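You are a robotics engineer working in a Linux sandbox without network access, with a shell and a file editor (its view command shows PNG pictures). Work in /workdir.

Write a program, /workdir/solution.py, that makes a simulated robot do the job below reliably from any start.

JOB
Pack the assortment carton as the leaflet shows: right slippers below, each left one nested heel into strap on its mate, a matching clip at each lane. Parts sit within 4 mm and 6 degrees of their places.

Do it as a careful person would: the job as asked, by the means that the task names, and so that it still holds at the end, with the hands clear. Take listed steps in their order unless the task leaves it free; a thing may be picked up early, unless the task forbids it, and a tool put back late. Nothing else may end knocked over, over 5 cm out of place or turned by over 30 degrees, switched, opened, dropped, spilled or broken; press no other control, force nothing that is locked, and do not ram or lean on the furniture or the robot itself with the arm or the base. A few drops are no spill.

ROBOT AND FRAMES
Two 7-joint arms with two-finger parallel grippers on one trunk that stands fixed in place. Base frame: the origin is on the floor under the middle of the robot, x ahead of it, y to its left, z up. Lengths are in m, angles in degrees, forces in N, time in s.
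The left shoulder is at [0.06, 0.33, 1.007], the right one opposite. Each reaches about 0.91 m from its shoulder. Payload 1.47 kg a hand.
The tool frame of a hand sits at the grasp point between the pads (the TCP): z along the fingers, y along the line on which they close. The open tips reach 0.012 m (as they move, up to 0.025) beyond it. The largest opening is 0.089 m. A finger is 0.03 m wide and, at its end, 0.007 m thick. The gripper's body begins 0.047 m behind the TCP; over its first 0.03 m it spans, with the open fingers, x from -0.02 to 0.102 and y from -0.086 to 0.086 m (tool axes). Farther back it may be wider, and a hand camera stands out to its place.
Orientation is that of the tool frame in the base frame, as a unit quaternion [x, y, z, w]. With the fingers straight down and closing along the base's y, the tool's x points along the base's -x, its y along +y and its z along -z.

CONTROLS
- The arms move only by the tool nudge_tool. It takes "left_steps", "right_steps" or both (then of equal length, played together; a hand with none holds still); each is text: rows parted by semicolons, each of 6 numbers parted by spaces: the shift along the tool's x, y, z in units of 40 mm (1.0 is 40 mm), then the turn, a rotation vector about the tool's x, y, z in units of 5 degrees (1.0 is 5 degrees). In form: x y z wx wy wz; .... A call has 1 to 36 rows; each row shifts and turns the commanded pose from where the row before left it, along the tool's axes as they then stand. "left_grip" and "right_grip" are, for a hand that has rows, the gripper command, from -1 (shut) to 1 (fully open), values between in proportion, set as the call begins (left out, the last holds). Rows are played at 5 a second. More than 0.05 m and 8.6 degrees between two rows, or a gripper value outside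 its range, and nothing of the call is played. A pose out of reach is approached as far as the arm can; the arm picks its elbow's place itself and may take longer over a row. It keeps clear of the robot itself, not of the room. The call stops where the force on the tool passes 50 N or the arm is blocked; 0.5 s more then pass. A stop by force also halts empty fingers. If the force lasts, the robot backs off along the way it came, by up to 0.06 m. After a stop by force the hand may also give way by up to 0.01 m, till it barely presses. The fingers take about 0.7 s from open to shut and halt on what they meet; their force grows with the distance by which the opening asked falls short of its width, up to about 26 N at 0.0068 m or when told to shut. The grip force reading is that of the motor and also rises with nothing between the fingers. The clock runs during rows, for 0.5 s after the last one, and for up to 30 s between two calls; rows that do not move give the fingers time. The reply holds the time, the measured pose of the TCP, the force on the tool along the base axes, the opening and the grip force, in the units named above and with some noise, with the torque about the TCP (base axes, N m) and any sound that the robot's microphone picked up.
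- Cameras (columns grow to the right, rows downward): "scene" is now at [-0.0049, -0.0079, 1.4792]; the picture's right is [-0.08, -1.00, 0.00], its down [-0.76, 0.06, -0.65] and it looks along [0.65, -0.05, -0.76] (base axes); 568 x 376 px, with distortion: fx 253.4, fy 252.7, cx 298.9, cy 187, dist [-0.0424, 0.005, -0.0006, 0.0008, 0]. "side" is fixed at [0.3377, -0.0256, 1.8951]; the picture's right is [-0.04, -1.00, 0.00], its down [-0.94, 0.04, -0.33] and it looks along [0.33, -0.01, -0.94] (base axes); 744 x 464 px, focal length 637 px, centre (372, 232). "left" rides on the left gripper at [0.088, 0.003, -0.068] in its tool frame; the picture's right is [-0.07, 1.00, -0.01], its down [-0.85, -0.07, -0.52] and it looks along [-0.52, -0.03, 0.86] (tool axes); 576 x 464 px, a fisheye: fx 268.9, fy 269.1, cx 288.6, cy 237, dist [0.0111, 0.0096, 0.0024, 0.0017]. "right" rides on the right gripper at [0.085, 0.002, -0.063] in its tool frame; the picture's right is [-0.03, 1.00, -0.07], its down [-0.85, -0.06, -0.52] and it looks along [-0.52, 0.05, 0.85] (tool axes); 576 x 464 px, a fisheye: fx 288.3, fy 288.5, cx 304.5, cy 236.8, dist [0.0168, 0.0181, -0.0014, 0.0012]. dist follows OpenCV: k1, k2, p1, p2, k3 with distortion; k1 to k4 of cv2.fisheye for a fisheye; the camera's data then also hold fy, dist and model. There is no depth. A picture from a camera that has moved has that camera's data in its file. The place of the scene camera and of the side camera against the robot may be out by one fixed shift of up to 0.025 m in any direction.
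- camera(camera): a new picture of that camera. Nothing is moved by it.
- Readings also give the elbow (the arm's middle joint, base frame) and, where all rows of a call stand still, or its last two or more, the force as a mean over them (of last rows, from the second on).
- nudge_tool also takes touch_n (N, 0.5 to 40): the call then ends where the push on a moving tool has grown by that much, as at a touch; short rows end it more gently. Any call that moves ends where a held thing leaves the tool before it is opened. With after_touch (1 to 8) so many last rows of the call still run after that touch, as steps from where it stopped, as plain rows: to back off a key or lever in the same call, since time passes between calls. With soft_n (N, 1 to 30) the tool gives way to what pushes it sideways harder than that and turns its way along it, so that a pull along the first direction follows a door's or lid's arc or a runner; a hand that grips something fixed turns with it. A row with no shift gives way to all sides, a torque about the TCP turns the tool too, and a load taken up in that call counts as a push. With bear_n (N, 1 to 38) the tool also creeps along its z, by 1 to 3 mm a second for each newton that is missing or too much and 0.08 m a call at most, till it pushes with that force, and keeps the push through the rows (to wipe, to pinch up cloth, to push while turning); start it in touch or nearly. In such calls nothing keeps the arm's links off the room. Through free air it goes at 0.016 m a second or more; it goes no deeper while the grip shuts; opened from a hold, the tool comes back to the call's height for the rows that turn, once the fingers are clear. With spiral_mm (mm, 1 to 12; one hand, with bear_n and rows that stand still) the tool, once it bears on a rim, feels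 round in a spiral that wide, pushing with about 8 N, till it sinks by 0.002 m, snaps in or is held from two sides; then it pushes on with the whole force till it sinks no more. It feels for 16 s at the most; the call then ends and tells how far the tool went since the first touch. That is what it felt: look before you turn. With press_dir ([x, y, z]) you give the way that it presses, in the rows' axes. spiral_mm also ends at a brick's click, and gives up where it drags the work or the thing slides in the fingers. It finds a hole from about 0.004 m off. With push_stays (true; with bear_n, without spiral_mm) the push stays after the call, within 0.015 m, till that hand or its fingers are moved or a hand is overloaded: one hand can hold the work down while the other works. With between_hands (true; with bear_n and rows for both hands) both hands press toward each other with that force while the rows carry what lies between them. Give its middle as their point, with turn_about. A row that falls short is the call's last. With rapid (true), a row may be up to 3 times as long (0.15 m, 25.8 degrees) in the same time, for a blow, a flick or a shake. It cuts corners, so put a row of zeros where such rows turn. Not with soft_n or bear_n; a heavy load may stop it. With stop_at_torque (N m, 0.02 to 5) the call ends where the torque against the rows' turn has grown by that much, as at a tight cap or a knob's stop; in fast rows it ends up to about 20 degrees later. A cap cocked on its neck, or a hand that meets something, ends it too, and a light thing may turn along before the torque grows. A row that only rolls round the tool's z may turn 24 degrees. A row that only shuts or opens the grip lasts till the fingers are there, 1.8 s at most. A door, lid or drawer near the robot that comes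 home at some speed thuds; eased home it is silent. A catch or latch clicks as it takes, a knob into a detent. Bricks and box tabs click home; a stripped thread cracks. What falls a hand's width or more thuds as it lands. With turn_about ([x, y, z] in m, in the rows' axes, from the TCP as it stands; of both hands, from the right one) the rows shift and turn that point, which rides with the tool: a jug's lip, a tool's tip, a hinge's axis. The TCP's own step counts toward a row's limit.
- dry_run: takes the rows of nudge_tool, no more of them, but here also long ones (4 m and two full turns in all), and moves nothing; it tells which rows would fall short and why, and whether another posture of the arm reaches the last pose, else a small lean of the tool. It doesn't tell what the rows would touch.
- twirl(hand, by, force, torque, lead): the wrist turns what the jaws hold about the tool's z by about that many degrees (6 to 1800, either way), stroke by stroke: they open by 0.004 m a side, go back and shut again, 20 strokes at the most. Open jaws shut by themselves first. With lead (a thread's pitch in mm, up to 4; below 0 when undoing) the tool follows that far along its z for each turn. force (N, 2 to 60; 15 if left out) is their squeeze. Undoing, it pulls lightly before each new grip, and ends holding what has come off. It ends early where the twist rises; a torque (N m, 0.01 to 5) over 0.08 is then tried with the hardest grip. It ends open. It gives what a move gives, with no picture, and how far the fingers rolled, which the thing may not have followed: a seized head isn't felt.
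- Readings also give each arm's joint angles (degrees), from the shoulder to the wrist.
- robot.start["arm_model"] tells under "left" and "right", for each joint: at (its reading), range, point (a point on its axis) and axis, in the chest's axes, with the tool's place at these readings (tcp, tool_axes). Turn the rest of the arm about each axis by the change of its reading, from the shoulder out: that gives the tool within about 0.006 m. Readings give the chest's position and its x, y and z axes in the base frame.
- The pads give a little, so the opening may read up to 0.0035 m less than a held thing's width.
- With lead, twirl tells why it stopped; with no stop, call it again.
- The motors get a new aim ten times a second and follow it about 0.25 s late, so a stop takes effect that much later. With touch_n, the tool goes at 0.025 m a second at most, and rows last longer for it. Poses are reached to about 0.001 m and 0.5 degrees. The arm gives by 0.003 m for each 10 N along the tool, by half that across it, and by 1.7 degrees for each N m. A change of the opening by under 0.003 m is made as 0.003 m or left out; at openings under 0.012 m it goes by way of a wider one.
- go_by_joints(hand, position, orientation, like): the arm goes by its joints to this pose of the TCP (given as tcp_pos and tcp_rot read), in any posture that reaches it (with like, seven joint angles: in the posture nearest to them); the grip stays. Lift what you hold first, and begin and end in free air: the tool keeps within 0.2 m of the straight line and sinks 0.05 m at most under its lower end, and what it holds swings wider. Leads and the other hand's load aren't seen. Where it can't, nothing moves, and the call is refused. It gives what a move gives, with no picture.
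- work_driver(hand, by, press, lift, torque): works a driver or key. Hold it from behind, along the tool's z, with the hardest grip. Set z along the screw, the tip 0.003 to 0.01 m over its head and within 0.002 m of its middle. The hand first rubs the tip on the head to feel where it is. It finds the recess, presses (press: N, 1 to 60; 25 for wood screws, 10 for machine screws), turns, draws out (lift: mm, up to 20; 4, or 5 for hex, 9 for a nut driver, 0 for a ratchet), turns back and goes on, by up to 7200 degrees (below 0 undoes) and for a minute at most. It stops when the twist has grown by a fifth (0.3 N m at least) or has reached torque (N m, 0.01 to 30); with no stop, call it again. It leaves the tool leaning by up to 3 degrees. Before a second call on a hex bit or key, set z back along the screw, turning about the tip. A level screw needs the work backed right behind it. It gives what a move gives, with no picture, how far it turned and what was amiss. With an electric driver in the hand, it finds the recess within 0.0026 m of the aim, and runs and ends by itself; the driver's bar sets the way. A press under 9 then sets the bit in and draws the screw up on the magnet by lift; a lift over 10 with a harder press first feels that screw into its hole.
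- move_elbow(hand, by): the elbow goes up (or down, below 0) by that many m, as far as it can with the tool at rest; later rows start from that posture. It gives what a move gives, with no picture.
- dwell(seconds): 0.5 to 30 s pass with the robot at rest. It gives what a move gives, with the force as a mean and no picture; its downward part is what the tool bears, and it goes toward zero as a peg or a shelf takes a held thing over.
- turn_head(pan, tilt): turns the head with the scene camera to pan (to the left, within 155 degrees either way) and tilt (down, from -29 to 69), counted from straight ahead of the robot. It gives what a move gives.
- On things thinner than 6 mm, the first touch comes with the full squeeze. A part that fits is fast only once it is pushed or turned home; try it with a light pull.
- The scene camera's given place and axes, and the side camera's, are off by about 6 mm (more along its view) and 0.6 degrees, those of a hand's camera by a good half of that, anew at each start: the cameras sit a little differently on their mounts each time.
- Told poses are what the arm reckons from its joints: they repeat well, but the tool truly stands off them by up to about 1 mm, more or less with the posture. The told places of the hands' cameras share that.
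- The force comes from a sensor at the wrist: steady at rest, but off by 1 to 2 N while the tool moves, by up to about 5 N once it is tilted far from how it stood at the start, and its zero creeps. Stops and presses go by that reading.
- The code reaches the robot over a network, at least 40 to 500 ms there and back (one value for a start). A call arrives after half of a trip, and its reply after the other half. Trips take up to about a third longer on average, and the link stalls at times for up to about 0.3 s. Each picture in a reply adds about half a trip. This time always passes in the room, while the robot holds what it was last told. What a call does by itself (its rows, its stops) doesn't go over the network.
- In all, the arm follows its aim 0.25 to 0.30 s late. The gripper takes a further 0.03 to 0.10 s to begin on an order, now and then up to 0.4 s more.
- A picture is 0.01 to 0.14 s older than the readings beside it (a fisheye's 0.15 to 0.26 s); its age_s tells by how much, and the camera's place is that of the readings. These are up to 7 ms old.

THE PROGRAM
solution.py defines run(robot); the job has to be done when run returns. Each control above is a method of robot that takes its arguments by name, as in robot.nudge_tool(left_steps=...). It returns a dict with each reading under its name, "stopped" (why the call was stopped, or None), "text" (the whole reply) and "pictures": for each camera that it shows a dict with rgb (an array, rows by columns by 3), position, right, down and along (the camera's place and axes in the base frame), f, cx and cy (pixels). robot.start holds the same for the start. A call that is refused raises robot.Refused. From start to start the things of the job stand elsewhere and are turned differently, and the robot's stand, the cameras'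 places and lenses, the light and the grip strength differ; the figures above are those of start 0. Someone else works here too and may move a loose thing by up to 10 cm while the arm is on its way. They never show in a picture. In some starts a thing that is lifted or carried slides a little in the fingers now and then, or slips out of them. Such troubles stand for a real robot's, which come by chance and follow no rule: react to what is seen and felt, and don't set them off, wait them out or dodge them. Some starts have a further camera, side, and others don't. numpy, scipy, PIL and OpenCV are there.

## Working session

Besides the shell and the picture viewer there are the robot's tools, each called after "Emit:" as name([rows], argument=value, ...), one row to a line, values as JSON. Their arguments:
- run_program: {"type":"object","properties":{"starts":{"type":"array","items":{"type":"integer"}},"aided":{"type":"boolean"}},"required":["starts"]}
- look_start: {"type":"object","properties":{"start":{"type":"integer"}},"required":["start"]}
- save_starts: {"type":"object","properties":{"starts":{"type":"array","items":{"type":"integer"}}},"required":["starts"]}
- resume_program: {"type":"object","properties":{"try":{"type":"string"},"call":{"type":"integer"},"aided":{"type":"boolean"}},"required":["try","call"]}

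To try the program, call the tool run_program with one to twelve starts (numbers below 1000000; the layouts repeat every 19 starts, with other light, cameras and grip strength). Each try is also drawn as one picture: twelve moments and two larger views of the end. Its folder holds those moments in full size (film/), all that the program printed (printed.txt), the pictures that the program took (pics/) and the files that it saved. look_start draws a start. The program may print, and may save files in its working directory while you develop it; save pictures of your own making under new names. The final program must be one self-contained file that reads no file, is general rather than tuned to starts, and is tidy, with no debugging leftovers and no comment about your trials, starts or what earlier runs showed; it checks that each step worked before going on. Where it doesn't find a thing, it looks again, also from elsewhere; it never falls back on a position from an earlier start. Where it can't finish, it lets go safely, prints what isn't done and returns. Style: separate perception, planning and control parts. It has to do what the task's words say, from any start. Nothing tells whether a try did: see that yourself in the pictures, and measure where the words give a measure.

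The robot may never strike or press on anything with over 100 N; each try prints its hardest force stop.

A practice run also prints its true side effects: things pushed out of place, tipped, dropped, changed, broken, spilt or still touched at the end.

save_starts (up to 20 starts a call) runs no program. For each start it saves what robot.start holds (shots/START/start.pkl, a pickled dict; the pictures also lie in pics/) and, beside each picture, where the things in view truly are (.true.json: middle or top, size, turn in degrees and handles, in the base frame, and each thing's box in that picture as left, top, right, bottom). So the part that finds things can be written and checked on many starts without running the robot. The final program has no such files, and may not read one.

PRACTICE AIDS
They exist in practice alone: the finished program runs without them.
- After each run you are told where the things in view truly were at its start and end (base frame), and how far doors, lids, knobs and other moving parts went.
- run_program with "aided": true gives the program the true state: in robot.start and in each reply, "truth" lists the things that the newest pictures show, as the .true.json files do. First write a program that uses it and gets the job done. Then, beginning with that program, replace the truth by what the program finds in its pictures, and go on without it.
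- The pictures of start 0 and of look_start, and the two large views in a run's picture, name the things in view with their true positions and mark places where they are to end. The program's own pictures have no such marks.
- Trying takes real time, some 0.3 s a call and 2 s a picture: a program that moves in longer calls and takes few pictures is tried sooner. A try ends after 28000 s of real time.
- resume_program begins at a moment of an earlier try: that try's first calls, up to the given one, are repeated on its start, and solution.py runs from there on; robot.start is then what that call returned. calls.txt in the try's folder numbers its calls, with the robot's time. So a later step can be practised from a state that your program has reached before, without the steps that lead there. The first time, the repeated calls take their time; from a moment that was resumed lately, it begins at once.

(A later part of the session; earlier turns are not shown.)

```bash
cd /workdir && cat src/25* src/30*
```

```text
def freedom(shift=(0, 0, 0), turns=(0, 0, 0), percent=0, mount_shift=0, mount_turn=0):
    """The spreads of what a fit may change, along the thing's axes. The last is the blur that widens light faces."""
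    return np.r_[shift, turns, percent, [mount_shift] * 3, [mount_turn] * 3, 0.2]


ON_LEVEL = freedom((20, 20, 0.1), (0, 0, 10))
ANY_POSE = freedom((20, 20, 10), (10, 10, 10))
HELD_BY_STRAP = freedom((1, 1, 1), (3, 0, 1))
HELD_BY_FACES = freedom((3, 0.3, 1), (0, 0.3, 0.3))
ANY_SIZE = freedom((20, 20, 20), (0, 0, 10), 5)
WITH_MOUNT = freedom((20, 20, 20), (0, 0, 10), 5, 4, 0.6)
MOUNT_ONLY = freedom(mount_shift=4, mount_turn=0.6)


def nearest_edges(view, points, directions, lit, reach):
    """Looks across each projected edge point for the best edge within `reach` pixels.

    Returns the normals in the picture, the edges' offsets along them and the edges' strengths (0 to 1).
    """
    pixels = view.project(points)
    along = unit(view.project(points + directions) - pixels)
    normals = along[:, ::-1] * (1, -1)
    offsets = np.arange(-reach - 1, reach + 1.1, 0.5)
    lines = pixels[:, None] + offsets[:, None] * normals[:, None]
    colours = sample(view.image, np.stack([lines + k * along[:, None] for k in (-1, 0, 1)]), cv2.INTER_CUBIC).mean(0)
    change = colours[:, 2:] - colours[:, :-2]
    hue_change = change - change.mean(-1, keepdims=True)
    slope = np.where(lit[:, None], change @ vec(1.6, 0.6, -0.8), np.linalg.norm(change + 1.5 * hue_change, axis=-1))
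    slope /= 1 + colours.mean((1, 2))[:, None] / 100
    before, here, after, offsets = slope[:, :-2], slope[:, 1:-1], slope[:, 2:], offsets[2:-2]
    peaks = np.where((here > before) & (here >= after), np.maximum(here, 0), 0)
    peaks *= sample(view.weight, lines[:, 2:-2])[..., 0] ** 2
    best = np.arange(len(points)), np.argmax(peaks * np.exp(-0.7 * (offsets / reach) ** 2), axis=1)
    fraction = (before[best] - after[best]) / np.minimum(before[best] - 2 * here[best] + after[best], -1e-6)
    return normals, offsets[best[1]] + 0.25 * np.clip(fraction, -1, 1), peaks[best] ** 2 / (peaks[best] ** 2 + 16)


def edge_evidence(thing, view, screens, reach):
    points, directions, lit = thing.shape.edges(thing.pose.inverse(view.pose.p) / thing.scale)
    placed = thing.pose(points * thing.scale)
    seen = view.shows(placed, screens)
    if seen.sum() < 5:
        return None
    placed, directions, lit = placed[seen], directions[seen] @ thing.pose.R.T, lit[seen]
    return (placed, lit) + nearest_edges(view, placed, directions, lit, reach)


def match_of(thing, views, screens=()):
    """The share of the thing's visible edges that the pictures confirm."""
    votes = [np.zeros(10)]
    for view in views:
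        evidence = edge_evidence(thing, view, screens, 3)
        if evidence:
            points, _, _, offsets, strengths = evidence
            tolerance = np.hypot(0.6, 0.5 * view.focal[0] / np.linalg.norm(points - view.pose.p, axis=1))
            votes.append(strengths * np.exp(-0.5 * (offsets / tolerance) ** 2))
    return np.concatenate(votes).mean()


def fit(thing, views, spread, screens=(), reaches=(6, 4, 3, 2, 2)):
    """Moves the thing until its edges lie on those of the pictures.

    Returns the thing and the views; these have changed if the spread lets the camera's mount change.
    """
    free = np.flatnonzero(spread)
    total = np.zeros(len(free))
    thing, views = copy.copy(thing), [copy.copy(view) for view in views]
    for reach in reaches:
        rows, errors, weights = [], [], []
        pivot, axes = thing.middle, thing.pose.R
        for view in views:
            evidence = edge_evidence(thing, view, screens, reach)
            if not evidence:
                continue
            points, lit, normals, offsets, strengths = evidence
            gain = ((view.project(points + 0.1 * np.eye(3)[:, None]) - view.project(points)) * normals).sum(-1).T * 10
            rows.append(np.c_[gain @ axes, np.radians(np.cross(points - pivot, gain)) @ axes,
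                              ((points - pivot) * gain).sum(1) / 100, -gain @ view.pose.R,
                              -np.radians(np.cross(points - view.pose.p, gain)) @ view.pose.R, lit][:, free])
            errors.append(offsets)
            weights.append(strengths)
        if not rows:
            break
        rows, errors, weights = np.concatenate(rows), np.concatenate(errors), np.concatenate(weights)
        step = np.zeros(len(free))
        for width in reach * vec(0.8, 0.5, 0.3, 0.2, 0.2):
            weighted = rows.T * weights / (1 + ((errors - rows @ step) / width) ** 2) ** 2
            step = np.linalg.solve(weighted @ rows + np.diag(spread[free] ** -2.0),
                                   weighted @ errors - total / spread[free] ** 2)
        total[:-1] += step[:-1]
        change = np.zeros(len(spread))
        change[free] = step
        thing.pose = thing.pose.shifted((thing.pose.p - pivot) * change[6] / 100)
        thing.pose = thing.pose.turned(axes @ change[3:6], pivot).shifted(axes @ change[:3])
        thing.scale *= 1 + change[6] / 100
        for view in views:
            view.pose = view.pose @ Pose(change[7:10], turn(change[10:13]))
    thing.match = match_of(thing, views, screens)
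    return thing, views


def stencil(cells, directions, size, lit=False):
    """Two grids that, laid over two layers of a chart, tell how well it shows edges at these cells."""
    dx, dy = unit(directions[:, :2]).T
    near = np.floor(cells[:, :2]).astype(int) + np.array(list(itertools.product((0, 1), repeat=2)))[:, None]
    shares = (1 - abs(near - cells[:, :2])).prod(-1) / len(cells)
    index = (near % size @ (size, 1)).ravel()
    return np.float32([np.bincount(index, (shares * weights).ravel(), size ** 2).reshape(size, size)
                       for weights in ((-dy, dx) if lit else (dy ** 2 - dx ** 2, -2 * dx * dy))])


class Chart:
    """A level grid over a stretch of the table, on which the pictures' edges are laid over each other."""

    def __init__(self, views, low, high, height, cell):
        self.low, self.cell, self.height = vec(*low), cell, height
        x, y = np.meshgrid(*(np.arange(a, b, cell) for a, b in zip(low, high)), indexing='ij')
        points = np.stack([x, y, np.full_like(x, height)], -1)
        edges, count = 0, 0.3
        for view in views:
            seen = cv2.resize(view.shows(points[::4, ::4]).astype(np.float32), x.shape[::-1])[..., None] > 0.99
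            pixels = view.project(points)
            picture = cv2.GaussianBlur(sample(view.image, pixels), (0, 0), 0.6)
            grey = picture.mean(-1, keepdims=True)
            gx, gy = np.gradient(picture + 1.5 * (picture - grey), axis=(0, 1)) / (1 + grey / 100)
            lines = np.dstack([(gx ** 2 - gy ** 2).sum(-1), 2 * (gx * gy).sum(-1)])
            lines /= (gx ** 2 + gy ** 2).sum(-1, keepdims=True) + 80
            light = np.dstack([gx[..., 0], gy[..., 0]])
            light /= np.sqrt((light ** 2).sum(-1, keepdims=True) + 30)
            edges = edges + seen * sample(view.weight, pixels) * np.dstack([lines, light])
            count = count + seen
        self.edges = (edges / count).astype(np.float32)

    def search(self, shape, scale, count, blur, yaws=None):
        """The places where the shape's plan fits best."""
        points, directions = shape.plan
        radius = np.linalg.norm(points[:, :2], axis=1).max() * scale
        if yaws is None:
            yaws = np.arange(0, shape.period, min(10, np.degrees(1.6 * max(blur, self.cell) / radius)))
        layers = cv2.split(cv2.GaussianBlur(self.edges, (0, 0), blur / self.cell))[2 * shape.lit:][:2]
        half = int(radius / self.cell) + 2
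        best, best_yaw = np.full(layers[0].shape, -1, np.float32), np.zeros(layers[0].shape)
        for yaw in yaws:
            R = turn(Z * yaw)
            kernels = stencil(points @ R.T * scale / self.cell + half, directions @ R.T, 2 * half + 1, shape.lit)
            score = sum(cv2.filter2D(layer, -1, kernel, borderType=cv2.BORDER_CONSTANT)
                        for layer, kernel in zip(layers, kernels))
            best_yaw[score > best] = yaw
            best = np.maximum(best, score)
        peaks = np.argwhere((best == cv2.dilate(best, np.ones((7, 7)))) & (best > 0.05))
        peaks = peaks[np.argsort(-best[tuple(peaks.T)])[:count]]
        return [Thing(shape, Pose(np.r_[self.low + peak * self.cell, self.height - points[0, 2] * scale],
                                  yaw=best_yaw[tuple(peak)]), scale, best[tuple(peak)]) for peak in peaks]


def best_of(things):
    return max(things, key=lambda thing: thing.match, default=None)


def find_carton(views):
    """The carton, of unknown size and at an unknown height, and the error in the mount of the views' camera."""
    guesses = []
    for rim in np.arange(770, 845, 8):
        chart = Chart(views, (420, -380), (1000, 330), rim, 3.0)
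        for scale in (0.94, 0.97, 1.0, 1.03, 1.06):
            guesses += chart.search(plain_block(CARTON_SIZE), scale, 2, 3.0, np.arange(-16, 17, 2))
    fits = []
    for guess in sorted(guesses, key=lambda thing: -thing.match)[:8]:
        carton, _ = fit(Thing(CARTON, guess.pose, guess.scale), views, ANY_SIZE, reaches=(6, 5))
        fits.append(fit(carton, views, WITH_MOUNT, reaches=(5, 4, 3, 3, 2, 2)))
    carton, views = max(fits, key=lambda found: found[0].match)
    return carton, views[0].told.inverse @ views[0].pose


def overlap(a, b):
    """Whether two things would stand in each other."""
    core = np.array([a.at(*(t * a.shape.size * (a.shape.size == a.shape.size.max())) + Z * a.shape.size[2] / 4)
                     for t in np.linspace(-0.4, 0.4, 17)])
    return any(box.distance(core).min() < min(a.shape.size) / 4 + 2 for box in b.boxes())


def slid_into_place(thing, views, screens):
    """A long thin thing matches nearly as well when it is off along its length, so all such places are tried."""
    places = [thing.moved(thing.pose @ Pose(X * by)) for by in range(-100, 101, 8)]
    ranked = sorted(places, key=lambda place: -match_of(place, views, screens))
    return best_of(fit(place, views, ON_LEVEL, screens)[0] for place in [thing] + ranked[:2])


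def find_things(shapes, views, low, high, floors, scale, others, tries):
    """Things of these shapes that stand upright on one of the floor heights between `low` and `high`, best first."""
    shape, guesses, fits = shapes[0], [], []
    cell = 1.5 if shape is CLIP else 2.0 if shape.lit else 3.0
    margin = shape.size.max() * 0.55
    screens = [box for thing in others for box in thing.boxes()]
    for floor in floors:
        chart = Chart(views, vec(*low) - margin, vec(*high) + margin, floor + shape.plan[0][0, 2] * scale, cell)
        guesses += chart.search(shape, scale, 12 * tries, cell * 0.8)
    kept = []
    for guess in sorted(guesses, key=lambda thing: -thing.match):
        if len(kept) < tries and not any(overlap(guess, thing) for thing in others + kept):
            kept.append(guess)
    for guess in kept:
        poses = [Pose(np.r_[guess.pose.p[:2], floor], yaw=guess.pose.yaw + yaw)
                 for yaw in range(0, shape.period, 180) for floor in floors]
        thing = best_of(fit(Thing(kind, pose, scale), views, ON_LEVEL, screens)[0] for kind in shapes for pose in poses)
        fits.append(slid_into_place(thing, views, screens) if shape is DIVIDER and thing.match > 0.3 else thing)
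    found = []
    for thing in sorted(fits, key=lambda thing: -thing.match):
        if not any(overlap(thing, other) for other in others + found):
            found.append(thing)
    return found


def attitudes(shape, step):
    """Rotations that lay the shape in all ways, so finely that none of its points jumps by more than the step."""
    long = np.argmax(shape.size)
    swing = min(22.5, np.degrees(2 * step / shape.size[long]))
    period = 360 if shape in SLIPPERS else 180
    steepest = 20 if shape.lit else 90
    for pitch in np.linspace(-steepest, steepest, 2 * round(steepest / swing / 1.3) + 1):
        for yaw in np.linspace(0, period, int(period * cos(pitch) / swing) + 1, endpoint=False):
            for roll in np.arange(0, period, 22.5):
                yield turn(Z * yaw) @ turn((Y, X)[long] * pitch) @ turn((X, Y)[long] * roll)


def guesses_in_any_pose(shape, scale, views, spot, floor):
    """Poses of all kinds, round the spot and up to a carton's height over the floor, that fit the views' edges."""
    cell, size = (1.6, 160) if shape is CLIP else (3.6, 144 if shape.lit else 108)
    low = spot[:2] - cell * size / 2
    levels = floor + np.arange(4, 125, 5.5 * cell)
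    charts = np.array([[cv2.split(cv2.GaussianBlur(Chart([view], low, low + cell * (size - 0.5), level, cell).edges,
                                                   (0, 0), 1.0))[:2] for view in views] for level in levels])
    spectra, guesses = fft.rfft2(charts), []
    for R in attitudes(shape, 4.4 * cell):
        centred = Pose(R=R) @ Pose(-Z * shape.size[2] * scale / 2)
        gaps = levels - floor + centred(np.concatenate(shape.solids) * scale)[:, 2].min()
        possible = np.flatnonzero((gaps > -3 * cell) & (gaps < CARTON_SIZE[2] + 3 * cell))
        pose, kernels = centred.shifted(np.r_[spot[:2], np.clip(spot[2], *levels[possible[[0, -1]]])]), []
        for view in views:
            points, directions, _ = shape.edges(pose.inverse(view.pose.p) / scale)
            rays = pose(np.array([points, points + directions]) * scale) - view.pose.p
            here, ahead = view.pose.p - pose.p + rays * (pose.p[2] - view.pose.p[2]) / rays[..., 2:]
            kernels.append(stencil(-here / cell, ahead - here, size))
        scores = fft.irfft2((spectra[possible] * fft.rfft2(np.array(kernels))).sum((1, 2)))
        level, *peak = np.unravel_index(np.argmax(scores), scores.shape)
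        middle = np.r_[low + cell * vec(*peak), levels[possible][level]]
        guesses.append(Thing(shape, centred.shifted(middle), scale, scores.max()))
    return guesses


def distinct(things, count):
    """The best of the things, leaving out those that lie nearly like a better one."""
    kept = []
    for thing in sorted(things, key=lambda thing: -thing.match):
        if len(kept) < count and all(np.linalg.norm(thing.middle - other.middle) > 15
                                     or angle_of(thing.pose.R.T @ other.pose.R) > 25 for other in kept):
            kept.append(thing)
    return kept


def find_in_any_pose(shape, scale, views, spot, floor, screens):
    """The likeliest poses of a thing that may lie anyhow near the spot."""
    def fitted(thing):
        return fit(thing, views, ANY_POSE, screens, (18, 15, 12, 9, 6, 4, 3, 2))[0]
    found = []
    for thing in distinct(map(fitted, distinct(guesses_in_any_pose(shape, scale, views, spot, floor), 40)), 4):
        swings = np.minimum(20, 2000 / np.sqrt((shape.size ** 2).sum() - shape.size ** 2))
        for swing in np.concatenate([np.diag(swings) * share for share in (1, -1, 0.5, -0.5)]):
            thing = best_of([thing, fitted(thing.moved(thing.pose.turned(thing.pose.R @ swing, thing.middle)))])
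        found.append(thing)
    return found


def label_height(clip, views, screens=()):
    """How much darker the upper half of a clip's faces is than the lower. The size is printed above the slot."""
    x, z = np.meshgrid(np.linspace(-11, 11, 23), np.linspace(-8, 8, 17))
    votes = [0.0]
    for view, side in itertools.product(views, (-1, 1)):
        points = clip.pose(np.dstack([x, 0 * x + side * CLIP_SIZE[1] / 2, z + CLIP_SIZE[2] / 2]) * clip.scale)
        if side * unit(clip.pose.inverse(view.pose.p))[1] > 0.3 and view.shows(points, screens).all():
            votes.append(-np.mean(np.log(sample(view.image, view.project(points)).mean(-1) + 4) * np.sign(z)))
    return sum(votes) / max(1, len(votes) - 1)


def tints_of(thing, views, screens=()):
    """The tint of the thing's upper side in each view that shows it."""
    height = {CARTON: FLOOR, RIGHT_SLIPPER: FOOTBED, LEFT_SLIPPER: FOOTBED}.get(thing.shape, thing.shape.size[2])
    spots = np.array([thing.at(*(thing.shape.size[:2] * share), height)
                      for share in itertools.product(np.linspace(-0.2, 0.2, 7), repeat=2)])
    shown = [(view, spots[view.shows(spots, screens)]) for view in views]
    return np.array([main_tint(sample(view.image, view.project(points))) - view.cast
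                     for view, points in shown if len(points) > 15]).reshape(-1, 2)


def read_leaflet(view):
    """Finds the leaflet's picture of the packed carton from above.

    Returns the lanes' tints from left to right and the rays to the picture's corners, or None.
    """
    u, v = np.meshgrid(np.linspace(-1.2, 1.2, 720), np.linspace(-0.9, 0.9, 540))
    rays = np.dstack([u, v, np.ones_like(u)]) @ view.pose.R.T
    picture = sample(view.image, view.project(view.pose.p + rays))
    light = picture.min(-1)
    best, best_contrast = None, 0.25
    for share in (0.85, 0.7, 0.55):
        ink = cv2.morphologyEx((light < share * np.percentile(light, 92)).astype(np.uint8), cv2.MORPH_OPEN,
                               np.ones((5, 5)))
        for contour in cv2.findContours(ink, cv2.RETR_LIST, cv2.CHAIN_APPROX_SIMPLE)[0]:
            quad = np.float32([contour[np.argmax(contour[:, 0] @ way), 0]
                               for way in ((-1, -1), (1, -1), (1, 1), (-1, 1))])
            area = cv2.contourArea(quad)
            if area < 1500 or abs(cv2.contourArea(contour) / area - 1) > 0.12:
                continue
            warp = cv2.getPerspectiveTransform(quad, np.float32([(0, 0), (100, 0), (100, 100), (0, 100)]))
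            panel = cv2.warpPerspective(picture, warp, (100, 100))
            lanes = np.stack([panel[:, middle - 4:middle + 4] for middle in (13, 38, 62, 87)])
            profile = np.log(lanes.mean((2, 3)) + 4)
            straps = np.maximum(profile[:, 23:31].mean(1), profile[:, 69:77].mean(1))
            contrast = (profile[:, 40:60].mean(1) - straps).min()
            hues = np.array([main_tint(lane[40:60]) for lane in lanes]) - view.cast
            varied = min(np.linalg.norm(a - b) for a, b in itertools.combinations(hues, 2)) > 0.08
            if varied and contrast > best_contrast:
                best, best_contrast = (hues, unit(rays[tuple(quad.astype(int).T[::-1])])), contrast
    return best


def leaflet_box(eyes, corner_rays):
    """The room that the leaflet takes up, from where its lower right picture is seen to be."""
    across = np.eye(3) - np.einsum('vci,vcj->vcij', corner_rays, corner_rays)
    a, b, c, d = np.linalg.solve(across.sum(0), np.einsum('vcij,vj->ci', across, eyes)[..., None])[..., 0]
    right = unit((b + c - a - d) * (1, 1, 0))
    normal = unit(np.cross(right, a + b - c - d))
    pose = Pose((a + b + c + d) / 4, np.c_[right, np.cross(normal, right), normal])
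    return Box(pose, (-390, -75, -12), (68, 270, 2))


def refit(thing, views, spread, screens, shifts):
    """Fits from several starting points, for a thing that may have shifted."""
    starts = [thing.moved(thing.pose.shifted(by)) for by in shifts]
    return best_of(fit(start, views, spread, screens)[0] for start in starts)


def unlevelled(thing, views, screens):
    """The thing with its height and tilt set free, if they then change and it matches clearly better."""
    free, _ = fit(thing, views, ANY_POSE, screens, (10, 8, 6, 4, 3, 2, 2))
    changed = abs(free.middle - thing.middle)[2] > 3.5 or angle_of(free.pose.R.T @ thing.pose.R) > 4
    return free if changed and free.match > thing.match + 0.07 else thing


def fit_held(thing, view, width):
    """The thing in the fingers, where it is seen to be. A slipper sags there, and is squeezed below its width."""
    reaches = (12, 8, 6, 4, 3, 2)
    if thing.shape not in SLIPPERS:
        return fit(thing, [view], HELD_BY_FACES, reaches=reaches)[0]
    hand, share = thing.pose.inverse @ view.hand, min(1, view.opening / width)
    shapes = [thing.shape.squashed(share + extra, hand(Z * 8) / thing.scale, hand.R[:, 1]) for extra in (0, -0.02, 0.03)]
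    sagged = best_of(fit(Thing(shape, thing.pose, thing.scale), [view], HELD_BY_STRAP, reaches=reaches)[0]
                     for shape in shapes)
    slid = unlevelled(sagged, [view], ())
    found = thing.moved(slid.pose)
    if slid is sagged:
        change = thing.pose.inverse @ sagged.pose
        if abs(change.p[0]) < 3 and abs(change.yaw) < 3:
            found.pose = thing.pose @ Pose(change.p * Z, turn(X * bearing(change.R[1:, 1])))
    found.match = slid.match
    return found


def around(radius):
    return [vec(0, 0, 0)] + [radius * vec(cos(a), sin(a), 0) for a in range(0, 360, 60)]


class Bench:
    """What is known of the carton, the leaflet and the parts."""

    def __init__(self, carton):
        self.carton, self.scale, self.table = carton, carton.scale, carton.pose.p[2]
        self.parts, self.leaflet, self.lane_tints = [], None, None
        self.blocked = []  # poses to which a hand could not get

    def boxes(self, *but):
        return [box for thing in [self.carton] + self.parts if thing not in but for box in thing.boxes()]

    def local(self, point):
        """The point in the carton's frame, in the measures of a set of scale 1."""
        return self.carton.pose.inverse(point) / self.scale

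    def area_of(self, thing):
        """0 in the carton, 1 to its left, -1 to its right."""
        where = self.local(thing.pose.p)[:2]
        return 0 if np.all(abs(where) < CARTON_SIZE[:2] / 2 + 4) else int(np.sign(where[1]))

    def take_leaflet(self, views):
        """Takes the lanes' colours from the leaflet, if two views agree on them. Things are paler than their print."""
        reads = [(view.pose.p,) + read for view, read in zip(views, map(read_leaflet, views)) if read]
        for (eye_a, tints_a, rays_a), (eye_b, tints_b, rays_b) in itertools.combinations(reads, 2):
            if abs(tints_a - tints_b).max() < 0.08:
                printed = (tints_a + tints_b) / 2
                self.lane_tints = 0.75 * printed + 0.25 * printed.mean(0) + PRINT_SHIFT
                self.leaflet = leaflet_box(np.array([eye_a, eye_b]), np.array([rays_a, rays_b]))
                return True
        return False

    def lane_by_colour(self, thing, views, screens):
        """The lane whose colour the thing has, or None."""
        seen = tints_of(thing, views, screens)
        if not len(seen):
            return None
        misses = np.linalg.norm(self.lane_tints - np.median(seen, 0), axis=1)
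        return int(np.argmin(misses)) if misses.min() < 0.22 else None

    def take_stock(self, views, area, low, high):
        """Replaces what is known of the parts in an area beside the carton by what the views show."""
        found = [thing for thing in self.parts if self.area_of(thing) != area]
        for shapes, floors, tries in (((END_PIECE,), [0], 4), ((DIVIDER,), [0, RACK_FLOOR], 5), (SLIPPERS, [0], 8),
                                      ((CLIP,), [0], 10)):
            others = [self.carton] + found
            screens = [box for thing in others for box in thing.boxes()]
            floors = self.table + self.scale * vec(*floors)
            for thing in find_things(shapes, views, low, high, floors, self.scale, others, tries):
                if self.area_of(thing) != area or not self.plausible(thing):
                    continue
                if not thing.shape.lit:
                    thing.lane = self.lane_by_colour(thing, views, screens)
                beside = abs(self.local(thing.pose.p)[1]) > CARTON_SIZE[1] / 2 + 4
                if thing.lane is not None or thing.shape.lit and beside:
                    found.append(thing)
        self.parts = sorted_out(found)

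    def track_carton(self, views, radius=0):
        """Follows the carton, which has some play between its brackets, with all that is in it."""
        inside = [thing for thing in self.parts if self.area_of(thing) == 0]
        shifts = around(radius) if radius else [vec(0, 0, 0)]
        carton = refit(self.carton, views, ON_LEVEL, self.boxes(self.carton), shifts)
        note('carton', '%.2f' % carton.match, carton.pose.p - self.carton.pose.p, '%.2f' % (carton.pose.yaw - self.carton.pose.yaw))  #dev
        if carton.match > SEEN and np.linalg.norm(carton.pose.p - self.carton.pose.p) < 2 * radius + 3:
            for thing in inside:
                thing.pose = carton.pose @ self.carton.pose.inverse @ thing.pose
            self.carton.pose = carton.pose

    def track(self, part, views, radius=3):
        """Follows a part that should be about where it was. Returns whether it was found there."""
        screens = self.boxes(part)
        found = refit(part, views, ON_LEVEL, screens, around(radius))
        if part.shape is DIVIDER and self.area_of(part):
            found = slid_into_place(found, views, screens)
        if len(views) > 1 and part.shape is not DIVIDER:
            found = unlevelled(found, views, screens)
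        note('track', name(part), '%.2f' % found.match, (found.middle - part.middle) @ part.pose.R, 't%.0f' % found.pose.tilt, versus(found, *views[::-1]))  #dev
        if found.match < SEEN:
            return False
        part.pose, part.match = found.pose, found.match
        return True

    def recover(self, place, views, spot):
        """Searches round the spot for a part of the kind that the place takes. Returns whether one was found."""
        shape, screens, found = place.shape, self.boxes(), []
        floors = [0, RACK_FLOOR] if shape is DIVIDER else [0]
        if np.all(abs(self.local(spot)[:2]) < 220):
            floors += [FLOOR] + [NEST, 41, FLOOR + DIVIDER_SIZE[2]] * (shape in SLIPPERS)
        for floor in floors:
            for thing in find_things((shape,), views, spot[:2] - 130, spot[:2] + 130, [self.table + floor * self.scale],
                                     self.scale, self.parts, 4):
                if not shape.lit:
                    thing = unlevelled(thing, views, screens)
                    thing.lane = self.lane_by_colour(thing, views, screens)
                if place.takes(thing) and self.plausible(thing):
                    found.append(thing)
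        note('recover', *['%s %.2f %s t%.0f %s' % (name(t), t.match, t.pose.p.round(), t.pose.tilt, versus(t, *views)) for t in found])  #dev
        self.parts += [best_of(found)] if found else []
        return bool(found)

    def plausible(self, thing):
        """Whether the thing is well seen, and not one of the brackets at the carton's corners."""
        beyond_corner = abs(self.local(thing.pose.p))[:2] - CARTON_SIZE[:2] / 2
        return thing.match > SEEN and not (thing.shape is CLIP and -40 < beyond_corner.min() < beyond_corner.max() < 15)


def sorted_out(things):
    """Keeps the best matches of as many things as a set has."""
    kept = []
    for thing in sorted(things, key=lambda thing: -thing.match):
        alike = sum(other.shape is thing.shape and other.lane == thing.lane for other in kept)
        if alike < {END_PIECE: 2, DIVIDER: 3}.get(thing.shape, 1):
            kept.append(thing)
    return kept
```

```bash
cd /workdir && cat src/40* src/60*
```

```text
# ======================================================================================================
# Planning
# ======================================================================================================

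SLIPPER_OFFSET = 32.8  # from the carton's middle, along the lane
CLIP_SLOT = 16.0
NEATLY, WELL_ENOUGH, AS_ASKED, ROUGHLY = (2.3, 3.5), (3.2, 5), (4, 6), (14, 14)  # tolerances: distance and angle


class Place:
    """Where a part belongs, in the carton's frame."""

    def __init__(self, name, shape, lane, point, yaw):
        self.name, self.shape, self.lane = name, shape, lane
        self.point, self.yaw = vec(*point), yaw

    def pose(self, bench, offset=(0, 0, 0), yaw=0):
        return bench.carton.pose @ Pose((self.point + offset) * bench.scale, yaw=self.yaw + yaw)

    def takes(self, part):
        return part.shape is self.shape and part.lane == self.lane

    def error(self, bench, part):
        """How far the part is from this place, and by what angle it is turned."""
        wanted = part.moved(self.pose(bench))
        angle = min(angle_of(wanted.pose.R.T @ part.pose.R @ turn(Z * yaw)) for yaw in (0, part.shape.period))
        return np.linalg.norm(part.middle - wanted.middle), angle

    def holds(self, bench, part, tolerance):
        return self.takes(part) and np.all(np.less(self.error(bench, part), tolerance))

    def filled(self, bench, tolerance):
        return any(self.holds(bench, part, tolerance) for part in bench.parts)


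def packing_list():
    """The leaflet's steps, in their order. Lanes count from the left."""
    end, wall = CARTON_SIZE[0] / 2 - WALL - END_PIECE_SIZE[1] / 2, (WALL - CARTON_SIZE[0]) / 2
    ends = [Place(f'{name} end piece', END_PIECE, None, (k * end, 0, FLOOR), -90 * k)
            for name, k in (('far', 1), ('near', -1))]
    dividers = [Place(f'{name} divider', DIVIDER, None, (0, k * LANE_PITCH, FLOOR), 0)
                for name, k in (('right', -1), ('middle', 0), ('left', 1))]
    rights, lefts, clips = [], [], []
    for lane in range(4):
        y, label = (1.5 - lane) * LANE_PITCH, f'of lane {lane + 1}'
        rights.append(Place(f'right slipper {label}', RIGHT_SLIPPER, lane, (SLIPPER_OFFSET, y, FLOOR), -90))
        lefts.append(Place(f'left slipper {label}', LEFT_SLIPPER, lane, (-SLIPPER_OFFSET, y, NEST), 90))
        clips.append(Place(f'clip {label}', CLIP, lane, (wall, y, CARTON_SIZE[2] - CLIP_SLOT), 90))
    return ends + dividers + rights + lefts + clips


class Reach:
    """What one arm can reach."""

    def __init__(self, sign):
        self.shoulder = vec(60, 330 * sign, 1007)

    def azimuth(self, point):
        return bearing(point - self.shoulder)

    def outward(self, point):
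        return unit((point - self.shoulder) * (1, 1, 0))

    def slack(self, pose):
        """How much farther the arm could stretch with its TCP at this pose."""
        wrist = (pose((0, 0, -247)) - self.shoulder) @ pose.R
        return 649 - np.hypot(wrist[2], np.hypot(*wrist[:2]) - 76)

    def twist(self, pose):
        """How far the hand's camera side is turned from pointing away from the shoulder."""
        return wrap(heading_and_lean(pose.R)[0] - self.azimuth(pose.p))

    def covers(self, pose, slack=6):
        return self.slack(pose) > slack and abs(self.twist(pose)) < 142

    def strain(self, pose):
        return max(0, abs(self.twist(pose)) - 90) / 10 + max(0, 20 - self.slack(pose)) / 4

    def eased(self, pose):
        """The pose, leaning outward by a few degrees if the arm can't quite reach it."""
        for _ in range(12):
            if self.slack(pose) > 3:
                break
            pose = pose.turned(np.cross(self.outward(pose.p), Z) / 2)
        return pose

    def nearest(self, pose):
        """The pose, drawn toward the shoulder as far as is needed."""
        for _ in range(150):
            if self.slack(pose) > 4:
                break
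            pose = pose.shifted(-2 * self.outward(pose.p))
        return pose


Grasp = collections.namedtuple('Grasp', 'local lean entry width shut cost')
Grasp.__doc__ = """A way to hold a part: the hand's pose in the part's frame, and the openings at which the fingers
enter, touch and hold."""

Span = collections.namedtuple('Span', 'middle floor entry width shut')
STRAP_SPAN = Span(STRAP_MIDDLE, FOOTBED - 1, 62, 52, 40.5)  # from the strap's rear edge to its front edge
TOE_SPAN = Span(39, 1.5, 86, 76.5, 63)                      # from the strap's rear edge to the toe


def plate_grasps(part):
    """Across the thickness of an end piece, a divider or a clip, leaning along its length."""
    _, width, height = part.shape.size * part.scale
    for heading, lean in itertools.product((0, 180), range(0, 31 if part.shape is END_PIECE else 51, 5)):
        rise = 15 * sin(lean)
        if part.shape is END_PIECE:
            options = [(along, height - depth, lean + abs(along) + 28 - depth)
                       for along in (0, -25, 25) for depth in (28, 23, 18)]
        elif part.shape is DIVIDER:
            options = [(along + 5, height - depth, abs(lean - 20) - along + 25 - depth)
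                       for along in (0, -20, -40) for depth in (25, 20)]
        else:
            options = [(rise * 0.6 - back, max(height - depth, 4 + rise), lean + 2 * (15 - depth + back))
                       for depth in (15, 10) for back in (0, 8)]
        for along, level, cost in options:
            local = Pose(yaw=heading) @ at_tips(vec(along, 0, level), hand_rotation(0, (lean, 0)), width)
            yield Grasp(local, lean, max(width + 9, 15), width, 0, cost)


def lengthwise_grasp(part, span, heading, lean, pitch, skew=0, inset=11):
    """Along a slipper, leaning sideways.

    The strap is soft and slopes: it takes a moderate squeeze, by fingers that are pitched toward the heel.
    """
    middle, floor, entry, width, shut = vec(*span) * part.scale
    slant = -1 if part.shape is RIGHT_SLIPPER else 1
    R = turn(Z * (slant + skew)) @ turn(-X * pitch) @ turn(Z * heading) @ hand_rotation(0, (lean, 0))
    tips = vec(inset * min(1, lean / 25) * cos(heading), middle - 0.15 * pitch,
               floor + 15 * sin(lean) + entry / 2 * abs(sin(pitch)))
    cost = lean + (13 - pitch) ** 2 / 4 + abs(skew) - inset + 11
    return Grasp(at_tips(tips, R, width - 4), lean, min(entry + 0.9 * abs(skew), WIDE), width, shut, cost)


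def grasps_for(part, span=STRAP_SPAN, pitches=(13, 10, 7)):
    if part.shape in SLIPPERS:
        return [lengthwise_grasp(part, span, *way) for way in itertools.product((0, 180), range(0, 46, 5), pitches)]
    return list(plate_grasps(part))


@functools.lru_cache
def hand_points(opening):
    """Points all through the hand, its camera and the wrist, in the tool's frame."""
    points, others = [], [Box(Pose(), (32, -25, -110), (104, 25, -46)), Box(Pose(), (-42, -42, -240), (42, 42, -130))]
    for box in hand_boxes(Pose(), opening) + others:
        axes = [np.linspace(a, b, min(8, int((b - a) / 5) + 2)) for a, b in zip(box.low, box.high)]
        points.append(box.pose(list(itertools.product(*axes))))
    return np.concatenate(points)


def clearance(bench, hand, opening, *but):
    """The gap between the hand and whatever is nearest, leaving out the things named."""
    points = hand(hand_points(round(opening)))
    gaps = [points[:, 2].min() - bench.table, bench.leaflet.distance(points).min()]
    low = points[points[:, 2] < bench.table + 125]
    return min(gaps + [box.distance(low).min(initial=99) for box in bench.boxes(*but) if box.distance(hand.p) < 170])


def hand_cost(bench, arm, hand, opening, part):
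    """How awkward it is for the arm to have its hand at this pose."""
    gap = clearance(bench, hand, opening, part) if arm.reach.covers(hand) else -np.inf
    if gap < -3:
        return np.inf
    failures = sum(np.linalg.norm(pose.p - hand.p) < 4 and angle_of(pose.R.T @ hand.R) < 7 for pose in bench.blocked)
    return arm.reach.strain(hand) + 15 * max(0, 3 - gap) + 40 * max(0, -gap) + 40 * failures


Carry = collections.namedtuple('Carry', 'cost arm grasp goal')


def best_carry(bench, arms, part, grasps, goals, lift=75, start=None, limit=np.inf):
    """The best way for an arm to take the part to one of the goals, or None.

    A goal is a cost and a pose in the carton's frame. The part is taken where it is, or else at `start`.
    """
    best, goals = None, sorted(goals, key=lambda goal: goal[0])
    for arm, grasp in sorted(itertools.product(arms, grasps), key=lambda way: way[1].cost):
        if not goals or grasp.cost + goals[0][0] >= limit:
            break
        taking = grasp.cost + hand_cost(bench, arm, (start or part.pose) @ grasp.local, grasp.entry, part)
        for cost, goal in goals:
            if taking + cost >= limit:
                break
            hand = bench.carton.pose @ goal @ grasp.local
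            if arm.reach.covers(hand.shifted(Z * lift), 4):
                total = taking + cost + hand_cost(bench, arm, hand, grasp.entry, part)
                if total < limit:
                    best, limit = Carry(total, arm, grasp, goal), total
    return best


def toe_up(pose, angle):
    """A slipper's pose, tipped about its heel."""
    return pose.turned(pose.R[:, 0] * angle, pose(-Y * 70))


def landings(place, scale):
    """The poses at which the hand may let go of the part for this place; the rest of the way it is pushed."""
    def pose(x, yaw=0):
        return Pose(vec(x, *place.point[1:]) * scale, yaw=place.yaw + yaw)
    if place.shape is END_PIECE:
        return [(abs(place.point[0] - x) / 5 + (abs(place.yaw + skew) > 90), pose(x, skew))
                for x in range(-55, 40, 15) for skew in (-25, 25)]
    if place.shape is RIGHT_SLIPPER:
        return [(cost + angle, toe_up(pose(x), angle)) for cost, x in ((0, -20), (2, -30), (6, -38))
                for angle in (0, 4, 8)]
    return [(0, pose(place.point[0], yaw)) for yaw in range(0, 360, place.shape.period)]


def seats(bench, part, place):
    """The goal for a part that is nearly in its place. A right slipper is only brought in line with it."""
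    yaw = part.shape.period * round(wrap(part.pose.yaw - place.pose(bench).yaw) / part.shape.period)
    along = min(0, (bench.local(part.pose.p) - place.point)[0]) * (part.shape is RIGHT_SLIPPER)
    return [(0, bench.carton.pose.inverse @ place.pose(bench, (along, 0, 0), yaw))]


def in_line(bench, part, place):
    """Whether the part stands on the carton's floor, turned as it should be and off its place only lengthwise."""
    _, aside, above = bench.local(part.pose.p) - place.point
    return abs(aside) < 12 and abs(above) < 4 and place.error(bench, part)[1] < 15


def wants_push(bench, part, place):
    """Whether a push along the carton is what the part needs."""
    along, aside, _ = bench.local(part.pose.p) - place.point
    steerable = abs(aside) < 4 and place.error(bench, part)[1] < 4.5 or along > -25
    return in_line(bench, part, place) and (part.shape is END_PIECE or part.shape is RIGHT_SLIPPER and steerable)


def sole_gap(bench, part, pose, others):
    """The gap between a slipper's sole at this pose and the other things."""
    rim = pose(part.shape.plan[0][::3] * (1, 1, 0.2) * bench.scale)
    sole = np.concatenate([rim * (1 - t) + rim.mean(0) * t for t in (0, 0.4, 0.8)])
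    return min([box.distance(sole).min() for other in others if other is not part for box in other.boxes()], default=99)


def resting_places(bench, part):
    """Where a slipper can wait for another grip: across the tops of two dividers."""
    goals, slippers = [], [other for other in bench.parts if other.shape in SLIPPERS and not bench.area_of(other)]
    for x, side, yaw, skew in itertools.product((-60, -25, 5, 25), (-1, 1), (0, 180), (0, -20, 20)):
        centre = vec(x, side * LANE_PITCH / 2, FLOOR + DIVIDER_SIZE[2]) * bench.scale
        goal = Pose(centre, yaw=yaw + skew) @ Pose(-6 * Y)
        if sole_gap(bench, part, bench.carton.pose @ goal, slippers) > 5:
            goals.append((abs(skew) / 2 + (x + 60) / 20, goal))
    return goals


def direct_carry(bench, arms, part, place, start=None):
    """Only a nearly upright hand has room to lay a slipper into its lane."""
    grasps = [grasp for grasp in grasps_for(part) if grasp.lean <= 15 or part.shape not in SLIPPERS]
    limit = 50 if part.shape in SLIPPERS else np.inf
    return best_carry(bench, arms, part, grasps, landings(place, bench.scale), start=start, limit=limit)


def staging_carry(bench, arms, part, place):
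    """Lays a slipper where it can be taken anew for a direct carry."""
    rests = []
    for cost, goal in resting_places(bench, part):
        onward = direct_carry(bench, arms, part, place, bench.carton.pose @ goal)
        if onward:
            rests.append((cost + 2 * onward.cost, goal))
    by_strap = [grasp._replace(cost=1.5 * grasp.cost) for grasp in grasps_for(part)]
    return best_carry(bench, arms, part, grasps_for(part, TOE_SPAN) + by_strap, rests)


def dragging_carry(bench, arm, part):
    """Draws a far slipper over the table, nearer and more crosswise, by what can be reached of its strap."""
    grasps = [lengthwise_grasp(part, STRAP_SPAN, *way)
              for way in itertools.product((0, 180), range(30, 61, 5), (10, 5, 0), range(-30, 31, 10), (8, -4))]
    strap, goals = part.at(0, STRAP_MIDDLE, 0), []
    askew = wrap(arm.reach.azimuth(strap) - part.pose.yaw, 180)
    for pull, aside, share in itertools.product((20, 40, 60), (0, -20, 20), (0.5, 1)):
        shift = turn(Z * arm.reach.azimuth(strap)) @ vec(-pull, aside, 0)
        pose = part.pose.turned(Z * askew * share, strap).shifted(shift)
        cost = abs(askew) * (1 - share) + abs(aside) / 4 + 60 - pull
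        crowding = 6 * max(0, 4 - sole_gap(bench, part, pose, bench.parts + [bench.carton]))
        goals.append((cost + crowding, bench.carton.pose.inverse @ pose))
    return best_carry(bench, [arm], part, grasps, goals, lift=0)


# ======================================================================================================
# Control
# ======================================================================================================


class Arm:
    """One arm with its gripper and its camera."""

    def __init__(self, robot, side):
        self.robot, self.side = robot, side
        self.sign = 1 if side == 'left' else -1
        self.reach = Reach(self.sign)
        self.rest = Pose((560, 520 * self.sign, 990), hand_rotation(20 * self.sign))
        self.mount_error, self.cast = Pose(), np.zeros(2)
        self.load = self.grasp = self.taken_at = None
        self.wait(0.5)
        self.mount = self.pose.inverse @ self._picture().told

    def _call(self, control, **arguments):
        """Works one of the robot's controls and takes its readings. Returns why it stopped short, or None."""
        try:
            reply = control(**arguments)
        except self.robot.Refused as refusal:
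            raise Trouble(f'the robot refused a move: {refusal}') from refusal

        def reading(name):
            return np.array(reply[f'{self.side}_{name}'], float)
        self.pose = Pose(1000 * reading('tcp_pos'), Rotation.from_quat(reading('tcp_rot')).as_matrix())
        self.opening, self.squeeze = 1000 * float(reading('grip_width')), float(reading('grasp_force'))
        self.joints = reading('joint angles')
        self.force = reading('contact_force'); heard(self, reply)  #dev
        return reply['stopped'] or ('it fell short' if 'out of reach' in reply['text'] else None)

    def _picture(self):
        return View(self.robot.camera(camera=self.side)['pictures'][self.side], self.pose, self.opening)

    def wait(self, seconds):
        self._call(self.robot.dwell, seconds=seconds)

    def look(self):
        view = self._picture()
        view.hand, view.cast = view.told @ self.mount.inverse, self.cast
        keep(self, view)  #dev
        return view.corrected(self.mount_error)

    def viewpoint(self, target, distance, heading=0, lean=(31, 0)):
        """The pose that aims the camera at the target; the hand leans outward as far as the reach demands."""
        for extra in range(0, 40, 3):
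            R = hand_rotation(heading, vec(*lean) + extra * self.reach.outward(target)[:2])
            pose = Pose(target - R @ self.mount((0, -0.1 * distance, distance)), R)
            if self.reach.slack(pose) > 15:
                break
        return self.reach.nearest(pose)

    def _path(self, poses, step, swing):
        """Poses along straight lines. The camera side never swings through the wrist's dead zone at the back."""
        path = []
        for start, end in zip((self.pose,) + poses, poses):
            h0, h1 = (self.reach.azimuth(pose.p) + self.reach.twist(pose) for pose in (start, end))
            l0, l1 = (heading_and_lean(pose.R)[1] for pose in (start, end))
            count = int(np.ceil(max(np.linalg.norm(end.p - start.p) / step,
                                    (abs(h1 - h0) + np.linalg.norm(l1 - l0)) / swing, 1)))
            path += [Pose(start.p + t * (end.p - start.p), hand_rotation(h0 + t * (h1 - h0), l0 + t * (l1 - l0)))
                     for t in np.arange(1, count + 1) / count]
        return path

    def _play(self, path, grip=None, **options):
        """Plays the path. Returns why the robot stopped short, or None."""
        if grip is not None:
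            options[f'{self.side}_grip'] = float(np.clip(2 * grip / WIDE - 1, -1, 1))
        while path:
            rows, start = [], self.pose
            for before, after in zip([start] + path, path[:36]):
                change = before.inverse @ after
                spin = Rotation.from_matrix(change.R).as_rotvec(degrees=True)
                rows.append(' '.join('%.5f' % value for value in np.r_[change.p / 40, spin / 5]))
            stopped = self._call(self.robot.nudge_tool, **{f'{self.side}_steps': '; '.join(rows)}, **options)
            slid = stopped and 'left the tool' in stopped
            if slid or self.load and not self.holds(self.grasp):
                self.wait(0.5)
            if self.load and not self.holds(self.grasp):
                spots, self.load = [pose(self.load.middle) for pose in (self.pose, start)], None
                raise Trouble('the part has slipped out of the fingers', *spots)
            if not stopped:
                path = path[36:]
            elif slid:
                gaps = [np.linalg.norm(pose.p - self.pose.p) + 3 * angle_of(pose.R.T @ self.pose.R) for pose in path]
                ahead = min(np.argmin(gaps[:36]) + 1, len(path) - 1)
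                path = self._path((path[ahead],), 25, 7) + path[ahead + 1:]
            else:
                return stopped
        return None

    def go(self, *poses, step=35, swing=7, settle=0, grip=None):
        """Moves through free air."""
        path = self._path(poses, step, swing)
        stopped = self._play(path + path[-1:] * settle, grip)
        if stopped or np.linalg.norm(self.pose.p - poses[-1].p) > (4 if settle else 6): note('MISS', stopped, poses[-1].inverse(self.pose.p), self.joints.round())  #dev
        if stopped:
            raise Trouble(f'the {self.side} hand did not get where it was sent')

    def feel(self, pose, force, step=4):
        """Moves toward the pose until the hand meets this force twice at one spot. Returns how far it stayed short."""
        short = np.inf
        for _ in range(4):
            stopped = self._play(self._path((pose,), step, 3), touch_n=force)
            before, short = short, np.linalg.norm(pose.p - self.pose.p)
            if not stopped or before - short < 1.5:
                break
        if stopped or _ or short > 1.8: note('  felt', pose.inverse(self.pose.p), rv(pose.R.T @ self.pose.R), _, bool(stopped))  #dev
        return short

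    def grip(self, opening):
        """Opens or shuts the fingers until they are there or squeeze something."""
        for _ in range(3):
            self._play([self.pose] * 5, opening)
            if abs(self.opening - opening) < 3.5 or self.opening > opening and self.squeeze > 5:
                break

    def holds(self, grasp):
        return 0.4 * grasp.width < self.opening < grasp.width + 3 and self.squeeze > 1.2

    def fly(self, pose, height, grip=None):
        """Goes to the pose, crossing the table no lower than the height."""
        way = [pose]
        if np.linalg.norm((pose.p - self.pose.p)[:2]) > 12 or angle_of(pose.R.T @ self.pose.R) > 8:
            way = [self.reach.nearest(end.shifted(Z * (height - end.p[2])))
                   for end in (self.pose, pose) if end.p[2] < height - 1] + way
        self.go(*way, step=25 if self.load else 40, settle=3, grip=grip)

    def unwind(self):
        """Goes to the rest pose in a plain posture, with the wrist far from its limits."""
        self._call(self.robot.go_by_joints, hand=self.side, position=(self.rest.p / 1000).tolist(),
                   orientation=Rotation.from_matrix(self.rest.R).as_quat().tolist(),
                   like=[20 * self.sign, 15, 0, 100, 0, 65, 0])
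        self.wait(0.5)
        note('unwound', self.rest.inverse(self.pose.p), self.joints.round())  #dev
```

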